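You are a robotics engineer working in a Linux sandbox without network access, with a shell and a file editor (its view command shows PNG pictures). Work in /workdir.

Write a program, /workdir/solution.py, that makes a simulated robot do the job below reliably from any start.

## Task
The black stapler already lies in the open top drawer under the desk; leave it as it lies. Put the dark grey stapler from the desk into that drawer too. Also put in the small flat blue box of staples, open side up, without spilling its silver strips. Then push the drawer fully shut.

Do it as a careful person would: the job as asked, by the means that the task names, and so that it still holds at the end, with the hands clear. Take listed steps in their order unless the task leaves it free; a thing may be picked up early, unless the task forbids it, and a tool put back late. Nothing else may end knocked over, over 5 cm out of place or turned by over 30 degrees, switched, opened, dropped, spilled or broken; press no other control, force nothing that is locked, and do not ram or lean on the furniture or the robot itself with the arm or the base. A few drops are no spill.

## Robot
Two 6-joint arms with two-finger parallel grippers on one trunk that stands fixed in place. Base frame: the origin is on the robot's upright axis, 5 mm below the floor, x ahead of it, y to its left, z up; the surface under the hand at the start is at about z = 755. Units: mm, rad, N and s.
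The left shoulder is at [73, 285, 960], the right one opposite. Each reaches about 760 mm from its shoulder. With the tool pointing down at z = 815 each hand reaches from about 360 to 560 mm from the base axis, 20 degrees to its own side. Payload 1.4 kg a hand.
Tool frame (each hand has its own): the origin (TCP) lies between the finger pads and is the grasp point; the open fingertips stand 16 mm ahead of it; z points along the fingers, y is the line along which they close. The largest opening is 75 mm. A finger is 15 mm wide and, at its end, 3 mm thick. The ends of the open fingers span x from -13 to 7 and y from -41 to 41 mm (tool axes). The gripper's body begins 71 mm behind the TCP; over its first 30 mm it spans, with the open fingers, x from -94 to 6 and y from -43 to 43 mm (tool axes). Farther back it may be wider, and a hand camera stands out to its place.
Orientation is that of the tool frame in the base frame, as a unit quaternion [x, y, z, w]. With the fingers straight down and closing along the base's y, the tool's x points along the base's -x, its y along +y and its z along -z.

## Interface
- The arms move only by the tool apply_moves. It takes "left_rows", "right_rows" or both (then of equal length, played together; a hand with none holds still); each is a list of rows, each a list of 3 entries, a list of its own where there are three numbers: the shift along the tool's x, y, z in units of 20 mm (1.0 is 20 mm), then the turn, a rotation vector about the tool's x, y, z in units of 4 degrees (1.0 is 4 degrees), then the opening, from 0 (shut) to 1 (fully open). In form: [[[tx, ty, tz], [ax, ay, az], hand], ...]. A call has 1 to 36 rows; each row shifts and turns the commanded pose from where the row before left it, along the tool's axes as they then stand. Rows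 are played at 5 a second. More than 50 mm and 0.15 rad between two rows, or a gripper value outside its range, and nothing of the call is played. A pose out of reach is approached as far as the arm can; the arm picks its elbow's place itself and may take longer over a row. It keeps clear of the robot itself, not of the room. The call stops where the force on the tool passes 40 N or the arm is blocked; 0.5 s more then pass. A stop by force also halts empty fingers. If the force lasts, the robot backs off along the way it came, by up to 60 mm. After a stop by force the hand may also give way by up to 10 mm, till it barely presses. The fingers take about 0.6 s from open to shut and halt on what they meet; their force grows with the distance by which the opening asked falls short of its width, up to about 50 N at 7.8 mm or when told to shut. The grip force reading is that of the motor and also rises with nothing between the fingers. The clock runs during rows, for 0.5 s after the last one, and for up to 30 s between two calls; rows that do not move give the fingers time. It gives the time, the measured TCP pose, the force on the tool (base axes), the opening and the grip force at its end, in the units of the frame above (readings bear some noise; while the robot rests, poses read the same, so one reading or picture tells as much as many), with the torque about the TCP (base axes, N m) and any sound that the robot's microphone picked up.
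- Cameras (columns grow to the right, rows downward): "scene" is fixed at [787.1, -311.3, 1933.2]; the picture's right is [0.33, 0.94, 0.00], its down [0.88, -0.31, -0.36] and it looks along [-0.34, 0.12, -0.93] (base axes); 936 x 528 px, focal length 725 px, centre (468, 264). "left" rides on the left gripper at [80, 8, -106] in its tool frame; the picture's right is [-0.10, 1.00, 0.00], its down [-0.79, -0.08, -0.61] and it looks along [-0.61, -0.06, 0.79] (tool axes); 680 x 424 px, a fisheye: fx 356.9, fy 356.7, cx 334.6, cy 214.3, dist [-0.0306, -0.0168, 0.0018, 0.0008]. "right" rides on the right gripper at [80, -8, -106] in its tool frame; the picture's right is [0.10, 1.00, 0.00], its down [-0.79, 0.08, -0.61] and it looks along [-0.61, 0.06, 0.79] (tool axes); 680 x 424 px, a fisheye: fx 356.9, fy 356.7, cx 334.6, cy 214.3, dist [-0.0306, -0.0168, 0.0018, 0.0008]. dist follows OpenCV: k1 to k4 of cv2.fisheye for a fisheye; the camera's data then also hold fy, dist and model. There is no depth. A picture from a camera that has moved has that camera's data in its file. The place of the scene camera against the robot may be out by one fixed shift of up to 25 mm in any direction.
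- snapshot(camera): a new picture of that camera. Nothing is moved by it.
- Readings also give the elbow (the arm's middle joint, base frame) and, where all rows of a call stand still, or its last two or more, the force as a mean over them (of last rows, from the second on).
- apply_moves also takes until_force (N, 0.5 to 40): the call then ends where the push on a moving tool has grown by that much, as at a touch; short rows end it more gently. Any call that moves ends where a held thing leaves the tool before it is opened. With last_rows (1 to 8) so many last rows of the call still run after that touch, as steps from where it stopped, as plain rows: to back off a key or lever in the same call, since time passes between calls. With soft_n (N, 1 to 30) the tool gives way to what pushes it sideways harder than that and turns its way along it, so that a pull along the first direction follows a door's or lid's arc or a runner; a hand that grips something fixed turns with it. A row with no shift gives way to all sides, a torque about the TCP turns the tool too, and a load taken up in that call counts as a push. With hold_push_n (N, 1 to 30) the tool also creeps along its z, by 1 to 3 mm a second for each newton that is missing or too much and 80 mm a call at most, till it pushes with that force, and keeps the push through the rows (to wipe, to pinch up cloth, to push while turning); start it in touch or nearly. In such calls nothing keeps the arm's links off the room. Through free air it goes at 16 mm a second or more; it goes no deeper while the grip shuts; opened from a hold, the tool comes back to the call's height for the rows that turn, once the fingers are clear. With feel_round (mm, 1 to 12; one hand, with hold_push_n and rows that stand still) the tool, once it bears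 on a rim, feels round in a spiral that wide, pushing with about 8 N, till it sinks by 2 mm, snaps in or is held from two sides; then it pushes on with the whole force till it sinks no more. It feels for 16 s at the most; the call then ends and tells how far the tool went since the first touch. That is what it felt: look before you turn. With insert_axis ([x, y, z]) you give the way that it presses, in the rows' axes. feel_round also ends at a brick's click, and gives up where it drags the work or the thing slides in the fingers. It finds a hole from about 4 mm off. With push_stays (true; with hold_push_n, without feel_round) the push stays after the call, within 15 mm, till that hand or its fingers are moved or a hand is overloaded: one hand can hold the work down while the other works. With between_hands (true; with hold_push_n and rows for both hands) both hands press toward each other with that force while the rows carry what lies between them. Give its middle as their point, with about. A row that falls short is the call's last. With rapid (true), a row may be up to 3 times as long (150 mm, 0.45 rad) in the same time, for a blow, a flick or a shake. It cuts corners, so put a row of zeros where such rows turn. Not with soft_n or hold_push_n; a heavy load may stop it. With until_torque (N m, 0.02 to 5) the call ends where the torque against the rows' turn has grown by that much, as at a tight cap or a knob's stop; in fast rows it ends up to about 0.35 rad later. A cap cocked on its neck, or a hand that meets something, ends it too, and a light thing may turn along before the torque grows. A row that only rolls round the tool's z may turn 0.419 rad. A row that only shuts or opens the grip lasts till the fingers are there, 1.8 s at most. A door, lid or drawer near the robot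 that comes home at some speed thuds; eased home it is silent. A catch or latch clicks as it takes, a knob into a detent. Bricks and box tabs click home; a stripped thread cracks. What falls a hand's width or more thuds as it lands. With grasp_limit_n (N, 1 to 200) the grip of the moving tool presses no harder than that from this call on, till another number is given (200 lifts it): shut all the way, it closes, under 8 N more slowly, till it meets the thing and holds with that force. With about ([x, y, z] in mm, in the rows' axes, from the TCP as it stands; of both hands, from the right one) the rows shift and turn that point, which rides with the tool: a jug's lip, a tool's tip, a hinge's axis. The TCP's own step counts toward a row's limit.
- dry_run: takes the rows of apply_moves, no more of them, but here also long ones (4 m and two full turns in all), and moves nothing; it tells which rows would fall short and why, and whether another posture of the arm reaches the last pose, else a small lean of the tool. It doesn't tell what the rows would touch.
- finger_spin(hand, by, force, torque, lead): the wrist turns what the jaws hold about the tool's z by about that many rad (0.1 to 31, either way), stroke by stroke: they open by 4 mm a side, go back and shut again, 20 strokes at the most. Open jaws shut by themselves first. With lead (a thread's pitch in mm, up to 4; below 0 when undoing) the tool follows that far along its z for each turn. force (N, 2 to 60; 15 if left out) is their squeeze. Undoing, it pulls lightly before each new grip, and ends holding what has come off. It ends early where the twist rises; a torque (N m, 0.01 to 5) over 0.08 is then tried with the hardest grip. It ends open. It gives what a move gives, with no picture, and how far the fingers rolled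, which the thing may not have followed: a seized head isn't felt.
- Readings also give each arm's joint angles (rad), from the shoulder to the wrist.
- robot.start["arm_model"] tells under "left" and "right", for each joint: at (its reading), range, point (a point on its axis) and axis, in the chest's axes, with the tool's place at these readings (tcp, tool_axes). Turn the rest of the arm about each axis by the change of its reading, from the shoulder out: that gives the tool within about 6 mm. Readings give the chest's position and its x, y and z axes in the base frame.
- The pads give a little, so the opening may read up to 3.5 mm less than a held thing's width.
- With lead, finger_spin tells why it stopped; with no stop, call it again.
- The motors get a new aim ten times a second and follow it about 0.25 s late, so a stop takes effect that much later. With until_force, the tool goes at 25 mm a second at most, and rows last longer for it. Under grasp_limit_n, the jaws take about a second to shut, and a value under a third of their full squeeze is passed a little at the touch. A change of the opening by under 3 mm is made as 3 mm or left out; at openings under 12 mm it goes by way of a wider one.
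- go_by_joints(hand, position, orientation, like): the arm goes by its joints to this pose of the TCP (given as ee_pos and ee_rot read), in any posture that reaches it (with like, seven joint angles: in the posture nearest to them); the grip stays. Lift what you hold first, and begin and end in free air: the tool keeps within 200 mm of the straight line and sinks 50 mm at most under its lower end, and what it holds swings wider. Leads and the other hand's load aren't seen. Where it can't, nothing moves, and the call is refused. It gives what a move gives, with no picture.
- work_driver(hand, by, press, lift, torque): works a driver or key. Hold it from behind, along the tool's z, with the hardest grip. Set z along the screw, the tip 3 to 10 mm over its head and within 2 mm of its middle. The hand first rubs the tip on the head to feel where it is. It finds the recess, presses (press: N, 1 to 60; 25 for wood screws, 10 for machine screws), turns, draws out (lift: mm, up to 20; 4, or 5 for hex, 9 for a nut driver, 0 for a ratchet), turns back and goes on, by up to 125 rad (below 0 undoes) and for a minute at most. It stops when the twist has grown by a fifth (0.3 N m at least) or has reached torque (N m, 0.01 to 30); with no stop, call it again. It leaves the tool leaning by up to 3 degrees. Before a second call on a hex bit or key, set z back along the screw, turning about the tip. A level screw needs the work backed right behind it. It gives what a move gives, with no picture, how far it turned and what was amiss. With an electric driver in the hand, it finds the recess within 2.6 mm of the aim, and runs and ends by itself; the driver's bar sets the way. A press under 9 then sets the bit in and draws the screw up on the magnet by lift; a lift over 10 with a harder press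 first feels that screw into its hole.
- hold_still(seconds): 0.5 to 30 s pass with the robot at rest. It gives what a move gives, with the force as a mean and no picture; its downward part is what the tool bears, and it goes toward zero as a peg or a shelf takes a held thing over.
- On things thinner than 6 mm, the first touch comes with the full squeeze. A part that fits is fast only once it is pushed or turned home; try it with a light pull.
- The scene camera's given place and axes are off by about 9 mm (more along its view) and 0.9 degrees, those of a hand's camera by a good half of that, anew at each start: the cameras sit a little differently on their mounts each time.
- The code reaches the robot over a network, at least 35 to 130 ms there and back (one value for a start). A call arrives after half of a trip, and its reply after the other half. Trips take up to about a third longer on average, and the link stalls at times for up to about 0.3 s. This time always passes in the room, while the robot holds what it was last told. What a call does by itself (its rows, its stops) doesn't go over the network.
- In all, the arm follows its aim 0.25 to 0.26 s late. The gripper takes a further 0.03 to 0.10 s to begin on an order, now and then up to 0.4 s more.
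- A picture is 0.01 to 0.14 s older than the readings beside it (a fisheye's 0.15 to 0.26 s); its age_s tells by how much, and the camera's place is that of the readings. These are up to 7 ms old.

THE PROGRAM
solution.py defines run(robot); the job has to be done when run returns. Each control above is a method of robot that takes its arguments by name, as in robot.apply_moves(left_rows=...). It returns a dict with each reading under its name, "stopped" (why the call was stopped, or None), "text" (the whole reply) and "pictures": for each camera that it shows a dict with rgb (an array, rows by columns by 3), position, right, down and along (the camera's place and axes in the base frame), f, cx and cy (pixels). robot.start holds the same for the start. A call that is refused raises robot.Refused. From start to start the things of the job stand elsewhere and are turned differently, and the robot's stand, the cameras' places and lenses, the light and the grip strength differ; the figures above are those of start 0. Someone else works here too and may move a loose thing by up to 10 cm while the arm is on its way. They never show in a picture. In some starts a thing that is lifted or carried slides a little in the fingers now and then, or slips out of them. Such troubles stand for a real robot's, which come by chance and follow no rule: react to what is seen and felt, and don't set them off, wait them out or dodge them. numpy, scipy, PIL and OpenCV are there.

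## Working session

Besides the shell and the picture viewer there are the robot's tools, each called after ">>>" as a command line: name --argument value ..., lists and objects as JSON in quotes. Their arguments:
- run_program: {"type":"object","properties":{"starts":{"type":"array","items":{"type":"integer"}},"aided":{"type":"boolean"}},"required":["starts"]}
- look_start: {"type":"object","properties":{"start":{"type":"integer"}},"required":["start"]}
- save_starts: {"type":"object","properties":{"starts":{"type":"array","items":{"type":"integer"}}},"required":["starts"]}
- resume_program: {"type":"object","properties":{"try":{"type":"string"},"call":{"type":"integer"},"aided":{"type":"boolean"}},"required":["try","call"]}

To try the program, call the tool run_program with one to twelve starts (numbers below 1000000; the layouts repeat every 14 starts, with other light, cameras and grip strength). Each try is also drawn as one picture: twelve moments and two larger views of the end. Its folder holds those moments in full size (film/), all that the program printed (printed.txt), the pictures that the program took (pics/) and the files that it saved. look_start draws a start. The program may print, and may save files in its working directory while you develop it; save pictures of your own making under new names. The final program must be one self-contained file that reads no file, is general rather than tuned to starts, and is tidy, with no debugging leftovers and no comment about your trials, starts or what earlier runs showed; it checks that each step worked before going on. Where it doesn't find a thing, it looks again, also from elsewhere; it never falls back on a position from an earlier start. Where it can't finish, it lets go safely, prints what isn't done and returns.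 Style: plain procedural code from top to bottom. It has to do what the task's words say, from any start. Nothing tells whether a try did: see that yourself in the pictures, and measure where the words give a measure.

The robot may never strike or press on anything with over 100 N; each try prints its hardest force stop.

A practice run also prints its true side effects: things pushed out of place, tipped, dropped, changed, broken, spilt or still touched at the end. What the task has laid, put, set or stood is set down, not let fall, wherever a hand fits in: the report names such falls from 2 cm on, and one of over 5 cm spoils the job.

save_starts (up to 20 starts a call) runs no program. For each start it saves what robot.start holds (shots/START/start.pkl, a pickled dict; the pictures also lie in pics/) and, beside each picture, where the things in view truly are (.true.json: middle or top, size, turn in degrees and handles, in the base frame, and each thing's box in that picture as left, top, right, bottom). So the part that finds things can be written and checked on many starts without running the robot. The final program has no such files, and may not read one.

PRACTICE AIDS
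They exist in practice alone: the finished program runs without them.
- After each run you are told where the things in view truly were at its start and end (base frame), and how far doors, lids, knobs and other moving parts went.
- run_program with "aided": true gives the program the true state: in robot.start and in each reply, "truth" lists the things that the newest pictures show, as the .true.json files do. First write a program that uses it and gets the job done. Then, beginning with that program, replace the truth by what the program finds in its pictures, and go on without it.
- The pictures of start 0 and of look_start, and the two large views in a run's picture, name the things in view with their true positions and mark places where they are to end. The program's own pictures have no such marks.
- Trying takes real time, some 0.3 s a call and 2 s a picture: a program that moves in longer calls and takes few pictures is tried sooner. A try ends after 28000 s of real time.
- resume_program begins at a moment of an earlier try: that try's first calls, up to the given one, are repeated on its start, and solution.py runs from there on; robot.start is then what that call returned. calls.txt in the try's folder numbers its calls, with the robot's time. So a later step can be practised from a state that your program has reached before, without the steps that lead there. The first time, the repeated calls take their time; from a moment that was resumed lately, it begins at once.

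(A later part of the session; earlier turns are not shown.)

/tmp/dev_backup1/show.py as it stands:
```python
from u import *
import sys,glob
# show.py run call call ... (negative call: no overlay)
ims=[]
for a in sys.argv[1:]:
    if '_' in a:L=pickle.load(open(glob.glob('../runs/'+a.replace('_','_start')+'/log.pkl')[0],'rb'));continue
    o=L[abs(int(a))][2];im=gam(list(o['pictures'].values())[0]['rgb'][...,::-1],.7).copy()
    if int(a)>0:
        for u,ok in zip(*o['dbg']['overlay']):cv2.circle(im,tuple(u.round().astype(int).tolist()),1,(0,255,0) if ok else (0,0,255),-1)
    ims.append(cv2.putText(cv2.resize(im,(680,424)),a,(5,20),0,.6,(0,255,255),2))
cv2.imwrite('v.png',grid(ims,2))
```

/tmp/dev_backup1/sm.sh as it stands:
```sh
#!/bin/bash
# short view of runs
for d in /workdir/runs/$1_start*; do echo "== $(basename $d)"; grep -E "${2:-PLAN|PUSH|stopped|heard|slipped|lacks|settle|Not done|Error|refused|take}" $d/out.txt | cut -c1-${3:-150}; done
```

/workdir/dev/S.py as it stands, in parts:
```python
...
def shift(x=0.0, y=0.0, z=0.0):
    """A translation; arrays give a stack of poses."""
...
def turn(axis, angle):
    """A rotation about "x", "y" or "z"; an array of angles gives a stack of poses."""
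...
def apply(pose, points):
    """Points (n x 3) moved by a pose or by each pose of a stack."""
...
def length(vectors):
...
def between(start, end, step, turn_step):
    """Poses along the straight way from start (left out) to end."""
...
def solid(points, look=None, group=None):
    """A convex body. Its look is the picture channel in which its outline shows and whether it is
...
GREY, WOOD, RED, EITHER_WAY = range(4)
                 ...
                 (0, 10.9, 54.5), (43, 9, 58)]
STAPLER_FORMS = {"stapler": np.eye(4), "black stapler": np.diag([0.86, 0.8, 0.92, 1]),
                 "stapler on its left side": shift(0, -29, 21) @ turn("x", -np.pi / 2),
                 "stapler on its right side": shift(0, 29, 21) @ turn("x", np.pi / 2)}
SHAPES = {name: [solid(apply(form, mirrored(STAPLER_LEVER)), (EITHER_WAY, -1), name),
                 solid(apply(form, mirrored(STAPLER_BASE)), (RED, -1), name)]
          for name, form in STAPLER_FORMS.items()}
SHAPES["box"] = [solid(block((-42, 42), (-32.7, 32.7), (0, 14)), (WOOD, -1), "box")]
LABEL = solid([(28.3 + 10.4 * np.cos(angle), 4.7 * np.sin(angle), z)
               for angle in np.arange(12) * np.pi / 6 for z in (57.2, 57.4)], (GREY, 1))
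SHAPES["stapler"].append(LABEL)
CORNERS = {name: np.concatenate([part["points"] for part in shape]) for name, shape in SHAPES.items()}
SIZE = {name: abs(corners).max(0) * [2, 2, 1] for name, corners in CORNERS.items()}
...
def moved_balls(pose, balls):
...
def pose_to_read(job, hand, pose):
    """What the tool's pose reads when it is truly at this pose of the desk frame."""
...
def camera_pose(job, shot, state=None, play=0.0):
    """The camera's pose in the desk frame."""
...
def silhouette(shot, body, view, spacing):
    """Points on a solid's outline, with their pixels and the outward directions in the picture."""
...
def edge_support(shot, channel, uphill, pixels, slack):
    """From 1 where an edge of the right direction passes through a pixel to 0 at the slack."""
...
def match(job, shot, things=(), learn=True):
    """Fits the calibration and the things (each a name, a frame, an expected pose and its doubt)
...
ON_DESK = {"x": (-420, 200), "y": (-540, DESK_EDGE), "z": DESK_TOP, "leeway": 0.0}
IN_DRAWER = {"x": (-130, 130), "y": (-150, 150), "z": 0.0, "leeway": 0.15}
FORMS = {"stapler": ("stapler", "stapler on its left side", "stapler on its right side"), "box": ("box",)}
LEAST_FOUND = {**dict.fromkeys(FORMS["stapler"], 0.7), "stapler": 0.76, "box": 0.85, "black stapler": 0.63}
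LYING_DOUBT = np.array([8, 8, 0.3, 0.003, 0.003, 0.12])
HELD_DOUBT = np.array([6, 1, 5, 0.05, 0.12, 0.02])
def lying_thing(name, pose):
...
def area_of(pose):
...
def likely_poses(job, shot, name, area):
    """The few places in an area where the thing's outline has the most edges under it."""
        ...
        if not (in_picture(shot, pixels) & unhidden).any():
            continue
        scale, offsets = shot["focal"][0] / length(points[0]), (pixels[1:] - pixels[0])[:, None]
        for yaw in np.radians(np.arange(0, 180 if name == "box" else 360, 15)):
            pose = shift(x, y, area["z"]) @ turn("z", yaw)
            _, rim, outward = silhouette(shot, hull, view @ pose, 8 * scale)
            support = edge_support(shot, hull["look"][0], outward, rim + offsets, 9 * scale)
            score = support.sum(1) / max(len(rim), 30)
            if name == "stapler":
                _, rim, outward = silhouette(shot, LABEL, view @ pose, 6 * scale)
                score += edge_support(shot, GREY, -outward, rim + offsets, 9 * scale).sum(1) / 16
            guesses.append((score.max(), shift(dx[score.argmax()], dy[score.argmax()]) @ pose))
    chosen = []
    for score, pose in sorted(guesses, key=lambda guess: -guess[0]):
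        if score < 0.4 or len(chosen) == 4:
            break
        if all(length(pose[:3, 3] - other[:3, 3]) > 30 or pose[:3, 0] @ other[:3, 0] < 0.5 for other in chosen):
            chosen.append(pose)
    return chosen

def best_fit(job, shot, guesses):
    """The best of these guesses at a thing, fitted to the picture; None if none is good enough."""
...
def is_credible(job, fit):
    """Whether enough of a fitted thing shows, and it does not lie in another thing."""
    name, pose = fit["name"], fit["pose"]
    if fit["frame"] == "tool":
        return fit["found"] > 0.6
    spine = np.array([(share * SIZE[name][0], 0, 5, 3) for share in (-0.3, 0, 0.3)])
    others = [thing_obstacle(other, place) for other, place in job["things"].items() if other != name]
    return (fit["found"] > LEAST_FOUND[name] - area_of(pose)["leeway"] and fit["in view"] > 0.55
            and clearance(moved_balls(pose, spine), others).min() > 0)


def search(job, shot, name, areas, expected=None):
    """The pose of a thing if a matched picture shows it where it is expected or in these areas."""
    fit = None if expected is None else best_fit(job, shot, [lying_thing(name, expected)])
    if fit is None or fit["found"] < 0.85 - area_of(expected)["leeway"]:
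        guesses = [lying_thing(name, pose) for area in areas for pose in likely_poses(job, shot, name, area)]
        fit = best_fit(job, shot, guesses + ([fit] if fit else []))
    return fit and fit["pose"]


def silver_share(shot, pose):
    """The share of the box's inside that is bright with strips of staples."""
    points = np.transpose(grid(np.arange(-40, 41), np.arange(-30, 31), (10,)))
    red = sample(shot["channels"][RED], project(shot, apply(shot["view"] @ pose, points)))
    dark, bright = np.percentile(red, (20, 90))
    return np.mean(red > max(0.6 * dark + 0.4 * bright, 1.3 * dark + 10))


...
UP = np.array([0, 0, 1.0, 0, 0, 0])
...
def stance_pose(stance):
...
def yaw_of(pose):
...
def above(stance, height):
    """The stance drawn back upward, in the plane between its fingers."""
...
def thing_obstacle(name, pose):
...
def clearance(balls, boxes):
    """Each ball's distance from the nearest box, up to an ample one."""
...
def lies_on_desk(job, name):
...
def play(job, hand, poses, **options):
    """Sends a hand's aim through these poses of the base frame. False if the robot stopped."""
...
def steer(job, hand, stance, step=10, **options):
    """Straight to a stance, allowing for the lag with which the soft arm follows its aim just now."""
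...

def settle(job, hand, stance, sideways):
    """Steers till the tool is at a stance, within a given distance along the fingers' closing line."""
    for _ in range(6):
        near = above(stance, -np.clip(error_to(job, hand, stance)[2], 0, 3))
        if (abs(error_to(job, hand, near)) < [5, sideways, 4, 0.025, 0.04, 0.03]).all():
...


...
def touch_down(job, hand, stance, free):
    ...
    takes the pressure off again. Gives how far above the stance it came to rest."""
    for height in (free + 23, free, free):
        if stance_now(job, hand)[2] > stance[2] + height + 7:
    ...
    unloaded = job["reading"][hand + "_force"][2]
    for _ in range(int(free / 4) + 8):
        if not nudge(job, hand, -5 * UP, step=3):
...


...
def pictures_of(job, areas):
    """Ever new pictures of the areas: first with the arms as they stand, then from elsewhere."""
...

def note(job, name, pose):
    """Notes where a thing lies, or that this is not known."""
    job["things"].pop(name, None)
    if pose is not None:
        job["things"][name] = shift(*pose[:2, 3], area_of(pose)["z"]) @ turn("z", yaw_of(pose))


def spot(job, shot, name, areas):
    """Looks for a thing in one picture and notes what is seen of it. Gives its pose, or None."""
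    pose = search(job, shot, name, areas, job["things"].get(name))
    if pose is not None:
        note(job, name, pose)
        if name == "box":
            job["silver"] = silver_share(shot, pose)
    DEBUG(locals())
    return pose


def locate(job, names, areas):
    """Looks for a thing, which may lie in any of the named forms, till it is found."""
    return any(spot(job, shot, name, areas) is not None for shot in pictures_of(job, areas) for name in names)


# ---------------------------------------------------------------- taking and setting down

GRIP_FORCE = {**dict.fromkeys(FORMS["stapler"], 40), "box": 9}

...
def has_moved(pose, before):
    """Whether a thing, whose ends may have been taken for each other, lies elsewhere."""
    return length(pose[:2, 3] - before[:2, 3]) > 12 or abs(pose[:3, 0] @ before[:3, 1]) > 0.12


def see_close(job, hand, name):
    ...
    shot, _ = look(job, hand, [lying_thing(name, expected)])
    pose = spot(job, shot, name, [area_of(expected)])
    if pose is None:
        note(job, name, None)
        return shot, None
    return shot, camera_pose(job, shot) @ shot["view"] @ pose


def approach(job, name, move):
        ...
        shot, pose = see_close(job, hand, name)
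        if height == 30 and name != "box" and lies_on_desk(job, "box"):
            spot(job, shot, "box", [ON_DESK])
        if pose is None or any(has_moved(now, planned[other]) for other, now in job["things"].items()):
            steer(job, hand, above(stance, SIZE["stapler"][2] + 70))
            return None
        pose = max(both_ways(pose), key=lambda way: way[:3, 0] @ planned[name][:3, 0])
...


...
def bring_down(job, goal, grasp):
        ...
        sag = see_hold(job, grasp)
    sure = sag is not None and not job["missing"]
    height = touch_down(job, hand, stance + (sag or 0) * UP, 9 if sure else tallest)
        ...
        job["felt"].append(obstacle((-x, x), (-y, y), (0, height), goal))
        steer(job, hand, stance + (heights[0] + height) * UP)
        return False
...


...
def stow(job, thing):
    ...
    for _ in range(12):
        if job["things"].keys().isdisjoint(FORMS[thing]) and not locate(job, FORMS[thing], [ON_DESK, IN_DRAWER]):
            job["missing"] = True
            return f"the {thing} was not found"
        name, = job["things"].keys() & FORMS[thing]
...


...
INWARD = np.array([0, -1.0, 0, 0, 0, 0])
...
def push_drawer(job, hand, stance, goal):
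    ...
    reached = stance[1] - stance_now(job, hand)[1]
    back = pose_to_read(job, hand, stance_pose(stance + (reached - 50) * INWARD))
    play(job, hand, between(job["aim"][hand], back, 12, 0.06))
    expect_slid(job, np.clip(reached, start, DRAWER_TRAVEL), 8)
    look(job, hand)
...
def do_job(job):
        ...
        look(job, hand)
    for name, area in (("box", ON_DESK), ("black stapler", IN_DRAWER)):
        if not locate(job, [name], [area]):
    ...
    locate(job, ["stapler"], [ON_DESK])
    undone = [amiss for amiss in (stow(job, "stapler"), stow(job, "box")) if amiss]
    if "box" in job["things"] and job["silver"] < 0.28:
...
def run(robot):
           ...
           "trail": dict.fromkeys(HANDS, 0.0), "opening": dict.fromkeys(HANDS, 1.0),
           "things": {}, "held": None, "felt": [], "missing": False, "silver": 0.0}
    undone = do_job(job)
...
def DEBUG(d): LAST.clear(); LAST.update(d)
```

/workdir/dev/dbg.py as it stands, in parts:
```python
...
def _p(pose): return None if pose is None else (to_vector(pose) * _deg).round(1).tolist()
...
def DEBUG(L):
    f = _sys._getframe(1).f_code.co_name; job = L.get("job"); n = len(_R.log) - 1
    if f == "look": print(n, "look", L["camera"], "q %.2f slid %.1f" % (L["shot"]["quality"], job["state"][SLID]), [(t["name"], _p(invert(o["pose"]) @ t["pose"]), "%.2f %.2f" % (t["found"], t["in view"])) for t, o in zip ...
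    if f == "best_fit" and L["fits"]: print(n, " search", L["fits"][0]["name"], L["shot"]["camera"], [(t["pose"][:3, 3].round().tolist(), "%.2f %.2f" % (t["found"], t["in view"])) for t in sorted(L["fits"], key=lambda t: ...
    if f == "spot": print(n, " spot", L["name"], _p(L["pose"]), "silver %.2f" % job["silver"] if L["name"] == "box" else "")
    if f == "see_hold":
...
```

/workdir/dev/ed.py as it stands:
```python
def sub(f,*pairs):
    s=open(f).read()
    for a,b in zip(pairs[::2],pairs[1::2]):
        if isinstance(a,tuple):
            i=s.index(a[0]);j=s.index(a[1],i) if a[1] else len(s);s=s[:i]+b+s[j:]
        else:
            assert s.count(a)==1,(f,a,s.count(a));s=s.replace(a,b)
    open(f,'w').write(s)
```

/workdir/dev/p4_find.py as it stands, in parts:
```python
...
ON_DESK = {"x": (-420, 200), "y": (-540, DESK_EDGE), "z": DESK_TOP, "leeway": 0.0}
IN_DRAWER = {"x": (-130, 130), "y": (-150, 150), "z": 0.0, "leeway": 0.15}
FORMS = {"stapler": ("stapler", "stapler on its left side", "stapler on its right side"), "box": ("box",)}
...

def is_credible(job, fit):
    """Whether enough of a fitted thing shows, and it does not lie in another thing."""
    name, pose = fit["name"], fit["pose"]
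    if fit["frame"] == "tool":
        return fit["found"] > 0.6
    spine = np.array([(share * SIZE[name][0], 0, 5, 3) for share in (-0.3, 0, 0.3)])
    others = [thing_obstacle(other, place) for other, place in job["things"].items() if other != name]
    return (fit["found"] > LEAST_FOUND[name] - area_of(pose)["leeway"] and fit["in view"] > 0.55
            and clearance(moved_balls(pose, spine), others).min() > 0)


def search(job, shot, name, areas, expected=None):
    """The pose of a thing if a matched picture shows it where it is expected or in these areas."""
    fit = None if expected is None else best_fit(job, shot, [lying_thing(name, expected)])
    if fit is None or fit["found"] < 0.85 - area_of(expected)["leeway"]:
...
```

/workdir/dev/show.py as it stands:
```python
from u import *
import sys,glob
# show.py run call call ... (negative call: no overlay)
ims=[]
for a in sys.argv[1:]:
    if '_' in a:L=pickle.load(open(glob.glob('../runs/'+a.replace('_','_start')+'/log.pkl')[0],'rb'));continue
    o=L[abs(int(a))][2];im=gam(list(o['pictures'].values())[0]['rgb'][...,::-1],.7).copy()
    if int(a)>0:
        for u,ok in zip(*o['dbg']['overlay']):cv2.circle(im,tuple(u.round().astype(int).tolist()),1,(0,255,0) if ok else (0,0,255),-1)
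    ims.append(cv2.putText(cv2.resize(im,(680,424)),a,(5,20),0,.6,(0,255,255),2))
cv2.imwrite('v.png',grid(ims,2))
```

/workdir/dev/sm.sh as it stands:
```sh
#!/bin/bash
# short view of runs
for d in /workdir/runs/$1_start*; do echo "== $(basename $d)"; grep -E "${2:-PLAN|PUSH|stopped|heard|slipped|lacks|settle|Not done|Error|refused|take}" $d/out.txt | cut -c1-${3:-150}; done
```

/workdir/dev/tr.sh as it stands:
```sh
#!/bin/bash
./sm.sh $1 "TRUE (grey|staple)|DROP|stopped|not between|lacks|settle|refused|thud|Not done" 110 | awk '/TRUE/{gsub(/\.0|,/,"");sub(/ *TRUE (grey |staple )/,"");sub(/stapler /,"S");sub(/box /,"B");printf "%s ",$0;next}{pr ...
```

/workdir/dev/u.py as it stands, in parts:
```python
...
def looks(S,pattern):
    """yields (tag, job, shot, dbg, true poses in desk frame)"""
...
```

```bash
cd /workdir/dev && python3 - <<'E'
from ed import sub
sub('p2_shapes.py',
('LABEL = solid(','CORNERS = '),
'''# What shines on a stapler tells how it lies: the label on its top or the side of its magazine.
LABEL = [(28.3 + 10.4 * np.cos(angle), 4.7 * np.sin(angle), z)
         for angle in np.arange(12) * np.pi / 6 for z in (57.2, 57.4)]
MAGAZINE = np.array([(x, y, z) for x, z in ((-41, 23.5), (-41, 27), (12, 34.5), (66, 34), (66, 24))
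                     for y in (11.8, 12)])
MARKS = {name: solid(apply(form, np.array(points)), (GREY, 1))
         for (name, form), points in zip(STAPLER_FORMS.items(), (LABEL, MAGAZINE * [1, -1, 1], MAGAZINE))}
SHAPES.update({name: SHAPES[name] + [mark] for name, mark in MARKS.items()})
''',
('STAPLER_FORMS = ','SHAPES = {name'),
'''STAPLER_FORMS = {"stapler": np.eye(4),
                 "stapler on its left side": shift(0, -29, 21) @ turn("x", -np.pi / 2),
                 "stapler on its right side": shift(0, 29, 21) @ turn("x", np.pi / 2),
                 "black stapler": np.diag([0.86, 0.8, 0.92, 1])}
''')
sub('p4_find.py',
('FORMS = {','LYING_DOUBT'),
'''FORMS = {name: tuple(MARKS) if name in MARKS else (name,) for name in SHAPES}
LEAST_FOUND = {**dict.fromkeys(FORMS["stapler"], 0.7), "stapler": 0.76, "box": 0.85, "black stapler": 0.63}
''',
'''            if name == "stapler":
                _, rim, outward = silhouette(shot, LABEL, view @ pose, 6 * scale)
                score += edge_support(shot, GREY, -outward, rim + offsets, 9 * scale).sum(1) / 16
''','''            if name in MARKS:
                _, rim, outward = silhouette(shot, MARKS[name], view @ pose, 6 * scale)
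                support = edge_support(shot, GREY, -outward, rim + offsets, 9 * scale)
                score += support.sum(1) / max(len(rim), 16)
''',
'if other != name]\n    return (fit','if other not in FORMS[name]]\n    return (fit',
('def search(','def silver_share'),
'''def search(job, shot, name, areas):
    """A thing fitted to a matched picture: where it is expected or else in these areas, whichever
    way up it lies. None if the picture does not show it."""
    fit = best_fit(job, shot, [lying_thing(name, job["things"][name])]) if name in job["things"] else None
    for form in FORMS[name]:
        if fit and fit["found"] > 0.88 - area_of(fit["pose"])["leeway"]:
            break
        guesses = [lying_thing(form, pose) for area in areas for pose in likely_poses(job, shot, form, area)]
        fit = best_fit(job, shot, guesses + ([fit] if fit else []))
    return fit


''')
sub('p6_move.py',
'''def settle(job''','''def draw_back(job, hand, stance):
    """Straight to a stance in free air, from where the tool may be pressing on something."""
    play(job, hand, between(job["aim"][hand], pose_to_read(job, hand, stance_pose(stance)), 12, 0.06))


def settle(job''',
'(free + 23, free, free)','(free + 23, free)',
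'range(int(free / 4) + 8)','range(int(height / 4) + 8)',
('def note(job',None),
'''def note(job, name, pose):
    """Notes where a thing lies, or that this is not known."""
    for form in FORMS[name]:
        job["things"].pop(form, None)
    if pose is not None:
        job["things"][name] = shift(*pose[:2, 3], area_of(pose)["z"]) @ turn("z", yaw_of(pose))


def spot(job, shot, name, areas):
    """Looks for a thing in one picture and notes what is seen of it. Gives its fit, or None."""
    fit = search(job, shot, name, areas)
    if fit:
        note(job, fit["name"], fit["pose"])
        if name == "box":
            job["silver"] = silver_share(shot, fit["pose"])
    DEBUG(locals())
    return fit


def locate(job, name, areas):
    """Looks for a thing till it is found. False if no picture shows it."""
    return any(spot(job, shot, name, areas) for shot in pictures_of(job, areas))
''')
sub('p7_job.py',
'''    pose = spot(job, shot, name, [area_of(expected)])
    if pose is None:
        note(job, name, None)
        return shot, None
    return shot, camera_pose(job, shot) @ shot["view"] @ pose
''','''    fit = spot(job, shot, name, [area_of(expected)])
    if fit is None:
        note(job, name, None)
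        return shot, None
    return shot, camera_pose(job, shot) @ shot["view"] @ fit["pose"]
''',
'''        if height == 30 and name != "box" and lies_on_desk(job, "box"):
            spot(job, shot, "box", [ON_DESK])
        if pose is None or any(has_moved(now, planned[other]) for other, now in job["things"].items()):
            steer(job, hand, above(stance, SIZE["stapler"][2] + 70))
''','''        if height == 30 and name != "box" and lies_on_desk(job, name) and lies_on_desk(job, "box"):
            spot(job, shot, "box", [ON_DESK])
        if any(has_moved(job["things"].get(other), before) for other, before in planned.items()):
            draw_back(job, hand, above(stance, CLEAR))
''',
'''    return length(pose[:2, 3] - before[:2, 3]) > 12 or''','''    return pose is None or length(pose[:2, 3] - before[:2, 3]) > 12 or''',
'''        steer(job, hand, above(stance, SIZE["stapler"][2] + 70))
    elif''','''        draw_back(job, hand, above(stance, CLEAR))
    elif''',
'GRIP_FORCE = {**dict.fromkeys(FORMS["stapler"], 40), "box": 9}',
'''# The box is of card, and a stapler that lies on its side is gripped on its lever.
GRIP_FORCE = {**dict.fromkeys(SHAPES, 9), "stapler": 40}
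CLEAR = SIZE["stapler"][2] + 70''',
'sure = sag is not None and not job["missing"]','sure = sag is not None and len(job["things"]) == 2',
'        steer(job, hand, stance + (heights[0] + height) * UP)','        draw_back(job, hand, stance + (heights[0] + height) * UP)',
'''not locate(job, FORMS[thing], [ON_DESK, IN_DRAWER]):
            job["missing"] = True
''','''not locate(job, thing, [ON_DESK, IN_DRAWER]):
''',
'''    back = pose_to_read(job, hand, stance_pose(stance + (reached - 50) * INWARD))
    play(job, hand, between(job["aim"][hand], back, 12, 0.06))
''','''    draw_back(job, hand, stance + (reached - 50) * INWARD)
''',
('    for name, area in (("box", ON_DESK)','    undone = ['),
'''    for name, area in (("box", ON_DESK), ("black stapler", IN_DRAWER), ("stapler", ON_DESK)):
        locate(job, name, [area])
''',
' "missing": False,','')
sub('dbg.py','print(n, " spot", L["name"], _p(L["pose"]),','print(n, " spot", L["name"], L["fit"] and (L["fit"]["name"], _p(L["fit"]["pose"])),')
E
python3 build.py dev stapler 0.3 0.65; cat > t_side.py <<'E'
from u import *
import S,sys,time
for pat,calls in zip(sys.argv[1::2],sys.argv[2::2]):
  for tag,job,mk,dbg,P in looks(S,pat.replace('_','_start')):
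    if tag.split()[1] not in calls.split(','):continue
    shot=mk();S.match(job,shot);t=time.time()
    job['things']={k:v for k,v in job['things'].items() if k in('box','black stapler')}
    f=S.search(job,shot,'stapler',[S.ON_DESK,S.IN_DRAWER])
    print(tag,shot['camera'],f and (f['name'],f['pose'][:3,3].round(),round(np.degrees(S.yaw_of(f['pose']))),'%.2f %.2f'%(f['found'],f['in view'])),'true',P['stapler'][:3,3].round() if 'stapler' in P else None,'%.0fs'%(time.time()-t),flush=True)
E
grep -E "^[0-9]+ look" ../runs/009_start4/out.txt | cut -c1-30 | sed -n '6,24p' | tr '\n' ';'; OMP_NUM_THREADS=1 python3 t_side.py 013_112 28,29,31,33,34,35,37,39 012_102 55,60,64,94
```

```text
8 look left q 0.05 slid -0.2 [;10 look left q 0.00 slid -0.2 ;15 look left q 0.05 slid -0.2 ;25 look scene q 0.87 slid -0.2;26 look right q 0.87 slid -0.3;27 look left q 0.67 slid -0.3 ;29 look scene q 0.86 slid -0.3;31 look right q 0.97 slid -0.3;32 look scene q 0.86 slid -0.2;34 look right q 0.88 slid -0.2;35 look scene q 0.86 slid -0.2;37 look right q 0.89 slid -0.2;38 look scene q 0.86 slid -0.2;40 look right q 0.88 slid -0.2;41 look scene q 0.86 slid -0.2;43 look right q 0.99 slid -0.2;44 look scene q 0.86 slid -0.2;013_112 28 scene ('stapler on its left side', array([169., -58.,   0.]), 90, '0.57 0.72') true [-32.  11.   4.] 8s
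013_112 29 right ('stapler on its left side', array([-38.,  21.,  -0.]), 25, '0.73 1.90') true [-32.  11.   4.] 11s
013_112 31 right ('stapler on its left side', array([-36.,  22.,  -0.]), 25, '0.72 2.24') true [-31.  10.   4.] 9s
013_112 33 scene ('stapler on its right side', array([169., -64.,   0.]), -90, '0.59 1.01') true [-31.  10.   4.] 10s
013_112 34 right ('stapler on its left side', array([-38.,  21.,  -0.]), 25, '0.67 2.23') true [-31.  10.   4.] 9s
013_112 35 left ('stapler on its right side', array([-39.,  21.,  -0.]), 28, '0.77 1.07') true [-31.   9.   4.] 5s
013_112 37 right ('stapler on its left side', array([-40.,  19.,  -0.]), 25, '0.66 1.91') true [-31.   9.   5.] 9s
013_112 39 scene ('stapler on its right side', array([169.,  18.,   0.]), -90, '0.57 1.05') true [-31.   9.   5.] 9s
012_102 55 scene None true [  35. -162.    2.] 11s
012_102 60 scene None true [  34. -162.    2.] 12s
012_102 64 right ('stapler', array([  29., -150.,    0.]), -2, '0.63 0.95') true [  34. -162.    2.] 9s
012_102 94 right None true [  35. -162.    2.] 8s
```

```bash
cd /workdir/dev && python3 - <<'E'
from ed import sub
sub('p4_find.py',
('def is_credible','def search'),
'''def is_credible(job, fit):
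    """Whether enough of a fitted thing shows, and it lies where a thing can lie."""
    if fit["frame"] == "tool":
        return fit["found"] > 0.6
    name, pose, area = fit["name"], fit["pose"], area_of(fit["pose"])
    low, high = np.transpose([area["x"], area["y"]])
    spine = np.array([(share * SIZE[name][0], 0, 5, 3) for share in (-0.3, 0, 0.3)])
    others = [thing_obstacle(other, place) for other, place in job["things"].items() if other not in FORMS[name]]
    return (fit["found"] > LEAST_FOUND[name] - area["leeway"] and fit["in view"] > 0.55
            and (low < pose[:2, 3]).all() and (pose[:2, 3] < high).all()
            and clearance(moved_balls(pose, spine), others).min() > 0)


''','"y": (-150, 150)','"y": (-180, 155)')
E
python3 build.py dev stapler 0.25 0.6
```

```text
(no output)
```

>>> run_program --starts '[115,116,117,118,119]' --aided true

```text
start 115: the program ran to its end; ended at 557 s after 221 calls; force stops 0; side effects: grey stapler was dropped, not set down; picture: runs/014_start115/film.png
truly, at the start (base frame, mm): grey stapler middle [286.0, -376.0, 771.0], turned -11.0 degrees; top desk drawer top [534.0, -81.0, 475.0], turned 179.0 degrees; staple box middle [440.0, -345.0, 762.0], turned 179.0 degrees; top drawer middle [535.0, -67.0, 501.0], slid to 341.0 (shut 0.0, open 350.0); grey stapler lever middle [288.0, -369.0, 798.0], turned to -0.0 degrees (shut 0.0, open 10.0); grey stapler tray middle [289.0, -365.0, 781.0], slid to 0.2 (shut 0.0, open 82.0); staple strip middle [414.0, -346.0, 762.0], turned -178.0 degrees; staple strip middle [440.0, -346.0, 762.0], turned 179.0 degrees; staple strip middle [466.0, -345.0, 762.0], turned 176.0 degrees; drawer key middle [385.0, 105.0, 584.0], turned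 to 0.0 degrees (shut 0.0, open 90.0)
truly, at the end (base frame, mm): top drawer middle [528.0, -408.0, 501.0], slid to -0.0 (shut 0.0, open 350.0); drawer key middle [377.0, -236.0, 584.0], turned to 0.0 degrees (shut 0.0, open 90.0)
truly, parts that move: top drawer slides from 0 (shut) to 350 (open) mm: 341 at the start, -0 to 341.1 on the way, -0 at the end; grey stapler lever turns from 0 (shut) to 10 (open) degrees: -0 at the start, -0 to 9.5 on the way, -0 at the end; grey stapler tray slides from 0 (shut) to 82 (open) mm: 0.2 at the start, -0 to 0.2 on the way, -0 at the end; drawer key turns from 0 (shut) to 90 (open) degrees: 0 at the start, 0 to 0 on the way, 0 at the end; black stapler lever turns from 0 (shut) to 12 (open) degrees: -0 at the start, -0 to -0 on the way, -0 at the end; black stapler tray slides from 0 (shut) to 82 (open) mm: 0.2 at the start, 0.2 to 0.2 on the way, 0.2 at the end; black stapler magazine turns from 0 (shut) to 8 (open) degrees: 0 at the start, 0 to 0 on the way, 0 at the end; middle drawer slides from 0 (shut) to 350 (open) mm: 0 at the start, 0 to 0 on the way, 0 at the end
Not done: the stapler was not found. | cpu 251 s

start 116: the program ran to its end; ended at 217 s after 112 calls; force stops 0; side effects: grey stapler was dropped, not set down; grey stapler was let fall 23 cm into its place; picture: runs/014_start116/film.png
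truly, at the start (base frame, mm): grey stapler middle [297.0, -256.0, 758.0], turned -8.0 degrees; top desk drawer top [502.0, 41.0, 462.0], turned -176.0 degrees; staple box middle [431.0, -230.0, 749.0], turned -176.0 degrees; top drawer middle [503.0, 55.0, 488.0], slid to 341.0 (shut 0.0, open 350.0); grey stapler lever middle [298.0, -248.0, 785.0], turned to -0.0 degrees (shut 0.0, open 10.0); grey stapler tray middle [299.0, -244.0, 768.0], slid to 0.2 (shut 0.0, open 82.0); staple strip middle [405.0, -233.0, 749.0], turned -173.0 degrees; staple strip middle [431.0, -231.0, 749.0], turned -176.0 degrees; staple strip middle [457.0, -228.0, 749.0], turned -179.0 degrees; drawer key middle [339.0, 214.0, 571.0], turned to 0.0 degrees (shut 0.0, open 90.0)
truly, at the end (base frame, mm): top drawer middle [524.0, -285.0, 488.0], slid to -0.0 (shut 0.0, open 350.0); desk lamp middle [155.0, -773.0, 969.0], turned -86.0 degrees; desk lamp switch middle [229.0, -815.0, 763.0], slid to -0.0 (shut 0.0, open 2.0); desk lamp plug middle [361.0, -875.0, 912.0], turned -176.0 degrees; white box lid middle [584.0, -761.0, 926.0], turned -176.0 degrees; desk lamp cord middle [355.0, -839.0, 785.0]
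truly, parts that move: top drawer slides from 0 (shut) to 350 (open) mm: 341 at the start, -0 to 341 on the way, -0 at the end; grey stapler lever turns from 0 (shut) to 10 (open) degrees: -0 at the start, -0 to -0 on the way, -0 at the end; grey stapler tray slides from 0 (shut) to 82 (open) mm: 0.2 at the start, 0.1 to 0.2 on the way, 0.1 at the end; drawer key turns from 0 (shut) to 90 (open) degrees: 0 at the start, 0 to 0 on the way, 0 at the end; grey stapler release button slides from 0 (shut) to 3 (open) mm: -0 at the start, -0 to -0 on the way, -0 at the end; lock bar slides from 0 (shut) to 6 (open) mm: -0 at the start, -0 to -0 on the way, -0 at the end; black stapler lever turns from 0 (shut) to 12 (open) degrees: -0 at the start, -0 to -0 on the way, -0 at the end; black stapler tray slides from 0 (shut) to 82 (open) mm: 0.2 at the start, 0.2 to 0.2 on the way, 0.2 at the end
Not done: the stapler could not be taken and laid into the drawer; not all strips of staples show in the box. | cpu 64 s

start 117: the program ran to its end; ended at 464 s after 123 calls; force stops 0; side effects: none; picture: runs/014_start117/film.png
truly, at the start (base frame, mm): grey stapler middle [219.0, -373.0, 773.0], turned 172.0 degrees; top desk drawer top [463.0, 4.0, 478.0], turned -179.0 degrees; staple box middle [379.0, -263.0, 764.0], turned -179.0 degrees; top drawer middle [464.0, 18.0, 504.0], slid to 341.0 (shut 0.0, open 350.0); staple strip middle [353.0, -266.0, 764.0], turned -176.0 degrees; staple strip middle [379.0, -264.0, 764.0], turned -179.0 degrees; staple strip middle [405.0, -263.0, 764.0], turned 178.0 degrees; grey stapler release button middle [229.0, -304.0, 773.0], slid to -0.0 (shut 0.0, open 3.0); grey stapler lever middle [218.0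, -380.0, 801.0], turned to -0.0 degrees (shut 0.0, open 10.0); drawer key middle [307.0, 184.0, 587.0], turned to 0.0 degrees (shut 0.0, open 90.0)
truly, at the end (base frame, mm): grey stapler middle [317.0, -244.0, 780.0], turned 158.0 degrees; staple box middle [384.0, -263.0, 764.0], turned 177.0 degrees; top drawer middle [469.0, -323.0, 504.0], slid to -0.0 (shut 0.0, open 350.0); grey stapler lever middle [302.0, -246.0, 805.0], turned to -0.0 degrees (shut 0.0, open 10.0); grey stapler tray middle [308.0, -253.0, 790.0], slid to -0.0 (shut 0.0, open 82.0); grey stapler magazine middle [312.0, -238.0, 794.0], turned to 0.0 degrees (shut 0.0, open 6.0); staple strip middle [355.0, -263.0, 764.0], turned -178.0 degrees; staple strip middle [381.0, -263.0, 764.0], turned 179.0 degrees; staple strip middle [407.0, -262.0, 764.0], turned 175.0 degrees; grey stapler release button middle [343.0, -179.0, 779.0], slid to -0.0 (shut 0.0, open 3.0); desk lamp middle [78.0, -793.0, 985.0], turned -89.0 degrees; white box lid middle [507.0, -801.0, 941.0], turned -179.0 degrees; white storage box middle [507.0, -801.0, 857.0], turned -179.0 degrees
truly, parts that move: top drawer slides from 0 (shut) to 350 (open) mm: 341 at the start, -0 to 341 on the way, -0 at the end; grey stapler release button slides from 0 (shut) to 3 (open) mm: -0 at the start, -0 to -0 on the way, -0 at the end; grey stapler lever turns from 0 (shut) to 10 (open) degrees: -0 at the start, -0 to 1.7 on the way, -0 at the end; drawer key turns from 0 (shut) to 90 (open) degrees: 0 at the start, 0 to 0 on the way, 0 at the end; grey stapler tray slides from 0 (shut) to 82 (open) mm: 0.2 at the start, -0 to 0.2 on the way, -0 at the end; grey stapler magazine turns from 0 (shut) to 6 (open) degrees: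 0 at the start, 0 to 0 on the way, 0 at the end; black stapler lever turns from 0 (shut) to 12 (open) degrees: -0 at the start, -0 to -0 on the way, -0 at the end; black stapler tray slides from 0 (shut) to 82 (open) mm: 0.2 at the start, 0.2 to 0.2 on the way, 0.2 at the end
Not done: the stapler was not found; the box could not be taken and laid into the drawer. | cpu 311 s

start 118: the program ran to its end; ended at 350 s after 164 calls; force stops 0; side effects: none; picture: runs/014_start118/film.png
truly, at the start (base frame, mm): grey stapler middle [299.0, -267.0, 762.0], turned -171.0 degrees; top desk drawer top [534.0, 45.0, 466.0], turned -176.0 degrees; staple box middle [467.0, -227.0, 753.0], turned -176.0 degrees; top drawer middle [534.0, 59.0, 493.0], slid to 341.0 (shut 0.0, open 350.0); grey stapler lever middle [300.0, -275.0, 790.0], turned to -0.0 degrees (shut 0.0, open 10.0); grey stapler release button middle [288.0, -198.0, 761.0], slid to -0.0 (shut 0.0, open 3.0); staple strip middle [441.0, -231.0, 753.0], turned -173.0 degrees; staple strip middle [467.0, -228.0, 753.0], turned -176.0 degrees; staple strip middle [493.0, -225.0, 753.0], turned -179.0 degrees; drawer key middle [367.0, 215.0, 575.0], turned to 0.0 degrees (shut 0.0, open 90.0)
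truly, at the end (base frame, mm): top drawer middle [561.0, -281.0, 493.0], slid to -0.0 (shut 0.0, open 350.0); desk lamp middle [199.0, -775.0, 974.0], turned -86.0 degrees; desk lamp switch middle [275.0, -816.0, 768.0], slid to -0.0 (shut 0.0, open 2.0); invoice top sheet middle [-79.0, -556.0, 746.0], its own corners [[-20.0, -442.0, 746.0], [-166.0, -461.0, 746.0], [-139.0, -669.0, 746.0], [8.0, -650.0, 746.0]], 100% lying open; invoice bottom sheet middle [-84.0, -553.0, 746.0], its own corners [[-27.0, -438.0, 746.0], [-173.0, -461.0, 746.0], [-140.0, -668.0, 746.0], [6.0, -645.0, 746.0]], 100% lying open; desk lamp plug middle [407.0, -874.0, 916.0], turned -176.0 degrees
truly, parts that move: top drawer slides from 0 (shut) to 350 (open) mm: 341 at the start, -0 to 341.9 on the way, -0 at the end; grey stapler lever turns from 0 (shut) to 10 (open) degrees: -0 at the start, -0 to 9.5 on the way, -0 at the end; grey stapler release button slides from 0 (shut) to 3 (open) mm: -0 at the start, -0 to -0 on the way, -0 at the end; drawer key turns from 0 (shut) to 90 (open) degrees: 0 at the start, 0 to 0 on the way, 0 at the end; grey stapler tray slides from 0 (shut) to 82 (open) mm: 0.2 at the start, 0 to 0.2 on the way, 0 at the end; black stapler lever turns from 0 (shut) to 12 (open) degrees: -0 at the start, -0 to -0 on the way, -0 at the end; black stapler tray slides from 0 (shut) to 82 (open) mm: 0.2 at the start, 0.2 to 0.2 on the way, 0.2 at the end; black stapler magazine turns from 0 (shut) to 8 (open) degrees: 0 at the start, 0 to 0 on the way, 0 at the end
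Done: both things are in the drawer and it is shut. | cpu 113 s

start 119: the program ran to its end; ended at 1531 s after 224 calls; force stops 0; side effects: none; picture: runs/014_start119/film.png
truly, at the start (base frame, mm): grey stapler middle [242.0, -441.0, 764.0], turned 54.0 degrees; top desk drawer top [454.0, -93.0, 468.0], turned 174.0 degrees; staple box middle [339.0, -348.0, 755.0], turned 174.0 degrees; top drawer middle [457.0, -80.0, 494.0], slid to 341.0 (shut 0.0, open 350.0); grey stapler lever middle [236.0, -436.0, 791.0], turned to -0.0 degrees (shut 0.0, open 10.0); grey stapler magazine middle [245.0, -443.0, 779.0], turned to 0.0 degrees (shut 0.0, open 6.0); grey stapler tray middle [233.0, -434.0, 774.0], slid to 0.2 (shut 0.0, open 82.0); staple strip middle [313.0, -348.0, 755.0], turned 177.0 degrees; staple strip middle [339.0, -349.0, 755.0], turned 174.0 degrees; staple strip middle [364.0, -351.0, 755.0], turned 171.0 degrees; drawer key middle [321.0, 104.0, 577.0], turned to 0.0 degrees (shut 0.0, open 90.0)
truly, at the end (base frame, mm): grey stapler middle [328.0, -307.0, 775.0], turned 70.0 degrees; staple box middle [340.0, -350.0, 755.0], turned 174.0 degrees; top drawer middle [421.0, -419.0, 494.0], slid to -0.0 (shut 0.0, open 350.0); grey stapler lever middle [322.0, -293.0, 800.0], turned to -0.0 degrees (shut 0.0, open 10.0); grey stapler magazine middle [332.0, -301.0, 790.0], turned to 0.0 degrees (shut 0.0, open 6.0); grey stapler tray middle [317.0, -299.0, 784.0], slid to 0.2 (shut 0.0, open 82.0); staple strip middle [312.0, -349.0, 755.0], turned 177.0 degrees; staple strip middle [338.0, -350.0, 755.0], turned 175.0 degrees; staple strip middle [365.0, -353.0, 755.0], turned 170.0 degrees; drawer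 key middle [285.0, -235.0, 577.0], turned to 0.0 degrees (shut 0.0, open 90.0)
truly, parts that move: top drawer slides from 0 (shut) to 350 (open) mm: 341 at the start, -0 to 341 on the way, -0 at the end; grey stapler lever turns from 0 (shut) to 10 (open) degrees: -0 at the start, -0 to -0 on the way, -0 at the end; grey stapler magazine turns from 0 (shut) to 6 (open) degrees: 0 at the start, 0 to 0 on the way, 0 at the end; grey stapler tray slides from 0 (shut) to 82 (open) mm: 0.2 at the start, 0.2 to 0.2 on the way, 0.2 at the end; drawer key turns from 0 (shut) to 90 (open) degrees: 0 at the start, 0 to 0 on the way, 0 at the end; black stapler lever turns from 0 (shut) to 12 (open) degrees: -0 at the start, -0 to -0 on the way, -0 at the end; black stapler release button slides from 0 (shut) to 3 (open) mm: -0 at the start, -0 to -0 on the way, -0 at the end; middle drawer slides from 0 (shut) to 350 (open) mm: 0 at the start, 0 to 0 on the way, 0 at the end
Not done: the stapler was not found; the box was not found. | cpu 1171 s
```

```bash
cd /workdir/dev && ./tr.sh 014 | cut -c1-330; python3 grips.py 014
```

```text
== 014_start115
S[-244 -302 298 80 0] B[-90 -268 289 -180 0] S[-245 -302 336 79 1] 
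DROP at [-129.9, -207.1, 351.6, -64.6, -0.1, -0.7]
The stapler is not between the fingers; looking for it.
S[-129 -211 305 114 11] B[-93 -274 288 -180 0] B[-96 -281 289 -179 0] 
  [call 44] heard click, thud, thud, click
S[-66 51 38 68 169] B[-95 -280 289 180 0] B[-95 -280 289 -180 0] B[-95 -280 289 180 0] B[-98 -281 325 180 2] B[-56 -2 151 106 0] B[-61 -3 86 106 0] 
  [call 80] heard thud
S[-60 58 33 69 171] B[-61 0 47 105 9] B[-93 -268 337 -179 9] B[-88 -269 295 -179 7] B[-89 -269 290 180 0] B[-91 -269 326 180 1] B[-57 98 145 -90 1] B[-61 99 82 -89 1] S[-44 72 35 68 170] B[-50 113 53 -90 9] S[-53 66 38 66 168] B[-88 -265 341 -179 10] B[-77 -267 290 -179 0] B[-80 -268 326 -179 1] B[-28 -88 146 106 0] B[-31 -90 82
Not done: the stapler was not found.
== 014_start116
S[-229 -286 293 78 0] B[-93 -270 284 180 0] S[-229 -286 334 78 1] S[-222 -204 336 -0 1] S[-220 -203 293 -2 0] S[-220 -194 316 -1 3] 
DROP at [-106.2, -107.8, 311.3, -164.1, -3.8, -3.2]
  [call 56] heard thud
The stapler is not between the fingers; looking for it.
S[107 -115 13 88 0] B[-94 -268 322 180 1] B[-78 -62 136 179 2] B[-84 -64 80 180 1] B[-78 -59 5 180 0] B[-80 -63 5 -179 0] S[105 -455 14 88 0] B[-83 -405 5 -179 0] 
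Not done: the stapler could not be taken and laid into the drawer; not all strips of staples show in the box.
== 014_start117
S[-250 -373 297 -100 0] B[-87 -267 288 179 0] S[-243 -374 342 -99 14] 
DROP at [-146.2, -254.7, 361.6, 56.7, 0.7, 11.4]
The stapler is not between the fingers; looking for it.
S[-150 -247 303 -113 27] 
Not done: the stapler was not found; the box could not be taken and laid into the drawer.
== 014_start118
S[-263 -292 295 -86 0] B[-93 -266 286 179 0] S[-267 -289 336 -87 2] S[-241 -200 340 179 0] S[-240 -197 295 -180 0] S[-241 -198 294 180 0] S[-243 -189 317 179 2] 
DROP at [-124.9, -142.2, 338.6, -170.5, -10.2, -2.8]
  [call 56] heard click, thud
The stapler is not between the fingers; looking for it.
S[2 70 19 -140 91] S[-7 79 35 144 83] 
  [call 82] heard thud
S[-31 50 124 46 90] S[-28 48 77 46 90] S[-25 47 19 111 91] S[-21 50 19 98 91] B[-92 -263 321 180 2] B[-76 -59 140 179 0] B[-80 -60 75 179 0] B[-76 -60 7 -179 0] S[-26 -297 20 98 91] B[-81 -406 7 -179 0] 
== 014_start119
S[-174 -369 294 151 0] B[-89 -265 285 -179 0] S[-174 -370 313 150 0] 
DROP at [-130.5, -228.1, 376.3, -17.1, -11.6, -0.3]
The stapler is not between the fingers; looking for it.
S[-103 -228 305 166 24] B[-86 -269 285 180 0] B[-85 -271 285 -179 0] 
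Not done: the stapler was not found; the box was not found.
014_115 Sr o0 y180 t0 l0 g39.9 (drop) | Br o0 y0 t0 l0 g64.8 | Br o-15 y0 t30 l0 g64.8 | Br o-15 y0 t30 l0 g64.8
014_116 Sr o0 y0 t0 l0 g40.0 | Sl o0 y180 t-6 l0 g39.9 (drop) | Br o0 y0 t12 l0 g64.7 s5 s4
014_117 Sr o0 y180 t0 l15 g39.8 s6 (drop)
014_118 Sr o0 y180 t0 l0 g39.8 | Sl o0 y0 t-12 l0 g39.8 (drop) | Sl o24 y0 t24 l-15 g51.7 s5 s5 | Br o-15 y0 t12 l0 g64.9
014_119 Sr o24 y180 t-12 l0 g40.5 s18 (drop)
```

```bash
cd /workdir/dev && grep -h "spot box \[\|spot box (" ../runs/014_start116/out.txt | cut -c1-120; cat t_plan.py; n=$(grep -h "spot box (" ../runs/014_start116/out.txt | tail -1 | cut -d' ' -f1); python3 refit.py box 014_116 $n
```

```text
3  spot box ('box', [-88.3, -266.9, 280.0, 0.0, -0.0, -0.0]) silver 0.48
9  spot box ('box', [-88.5, -265.8, 279.9, -0.0, -0.0, 0.2]) silver 0.46
65  spot box ('box', [-89.4, -265.4, 280.0, -0.0, 0.0, -0.1]) silver 0.42
67  spot box ('box', [-89.8, -265.4, 280.0, -0.0, 0.0, -0.1]) silver 0.43
69  spot box ('box', [-89.8, -265.3, 280.0, -0.0, 0.0, -0.1]) silver 0.42
97  spot box ('box', [-104.3, -60.8, 0.0, 0.0, -0.0, 0.5]) silver 0.28
from u import *
import S,time,sys
from multiprocessing import Pool
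np.set_printoptions(precision=0)
deg=np.array([1,1,1,57.3,57.3,57.3])
def one(s):
    d,T=load(s);job=newjob(S,d);D,st,bx=truepose(S,T);job['state'][:4]=*D[:3,3],S.yaw_of(D)
    job['things']={'stapler':st,'box':bx,'black stapler':S.shift(73,-17)@S.turn('z',-np.pi/2)};out=''
    for n in('stapler','box'):
        while S.lies_on_desk(job,n):
            t=time.time();m=S.plan_move(job,n)
            if m is None:out+=f'{s} {n} NONE\n';break
            out+=f"{s} {n} {m['hand']} risk {m['risk']:.0f} grasp {S.stance_of(m['lean']@m['grasp'])*deg} goal {S.stance_of(m['goal']@m['grasp'])*deg} t {time.time()-t:.0f}\n";job['things'][n]=m['goal']
    return out
print(''.join(Pool(2).map(one,[int(a) for a in sys.argv[1:]] or range(14),1)))Traceback (most recent call last):
  File "/workdir/dev/refit.py", line 8, in <module>
    shot=mk();f=S.match(job,shot,[S.lying_thing(nm,job['things'][nm])],learn=False)[1][0];L=S.LAST
                                                   ~~~~~~~~~~~~~^^^^
KeyError: 'box'
```

View /workdir/dev/v.png

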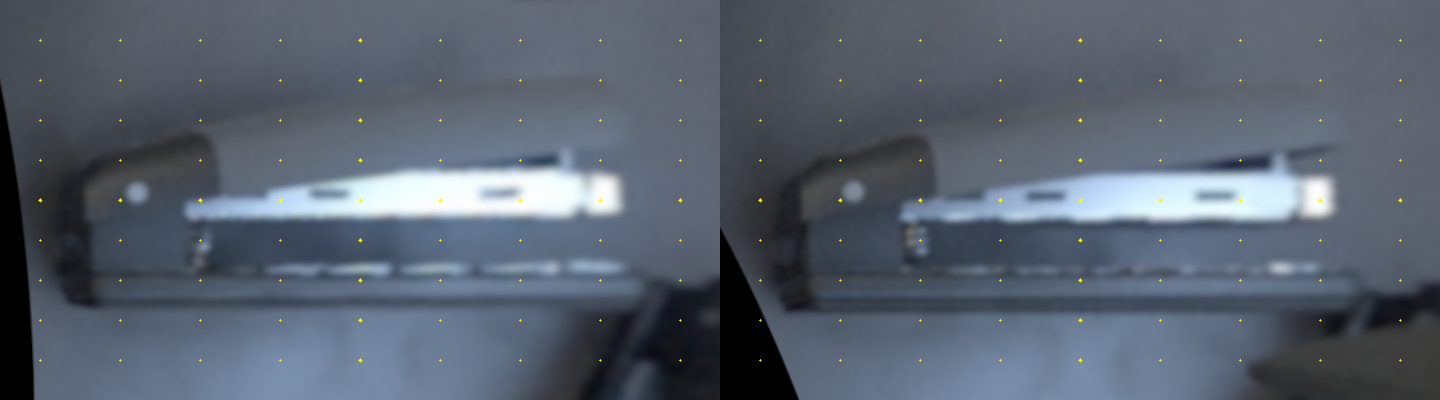

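```bash
cd /workdir/dev && awk '$1>=84 && $1<=98' ../runs/014_start116/out.txt | grep -v steer | cut -c1-170; python3 show.py 014_116 -92 92 -97 97
```

```text
90 touch_down right [-79.6, -57.9, 24.2, 0.0, 12.0, 0.0] err [-3.9, -1.8, 4.4, 0.2, -0.2, -0.2] gap 64.7 F [4.9, 2.9, -1.9]
91  search box right [([3.0, 0.0, 16.0], '0.33 0.00'), ([4.0, 0.0, 20.0], '0.33 0.00')]
91 HOLD box None
95 look right q 0.80 slid 1.3 [('box', [0.9, -2.5, 0.1, -0.0, 0.0, 2.0], '0.56 0.72')]
95  search box right [([-79.0, -60.0, 0.0], '0.56 0.72')]
95  spot box None silver 0.42
96 look scene q 0.93 slid 1.1 []
96  search box scene [([-87.0, -96.0, 0.0], '0.50 0.07'), ([143.0, -138.0, 0.0], '0.39 0.79')]
96  spot box None silver 0.42
97 look right q 0.78 slid 1.2 []
97  search box right [([-104.0, -61.0, 0.0], '0.91 0.56'), ([-79.0, -60.0, 0.0], '0.62 0.71')]
97  spot box ('box', [-104.3, -60.8, 0.0, 0.0, -0.0, 0.5]) silver 0.28
97 PUSH left [-35.0, 238.0, 64.0, -70.0, 50.0, 0.0] 341.0 risk 3
98 travel right [-247.0, -469.2, 495.7, -32.7, 5.7, 0.0] err [-1.6, 1.4, 0.5, 0.2, -0.6, 0.5] gap 74.8 F [-3.2, 3.2, -1.9]Traceback (most recent call last):
  File "/workdir/dev/show.py", line 7, in <module>
    o=L[abs(int(a))][2];im=gam(list(o['pictures'].values())[0]['rgb'][...,::-1],.7).copy()
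                               ~~~~~~~~~~~~~~~~~~~~~~~~~~~~^^^
IndexError: list index out of range
```

View /workdir/dev/v.png

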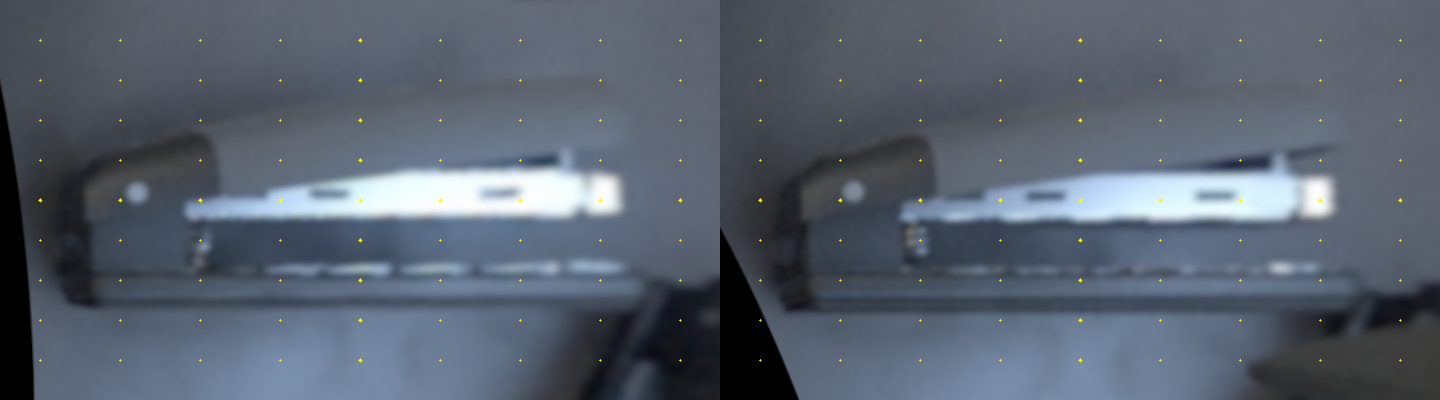

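```bash
cd /workdir/dev && python3 show.py 014_116 -91 95 && echo ok
```

```text
ok
```

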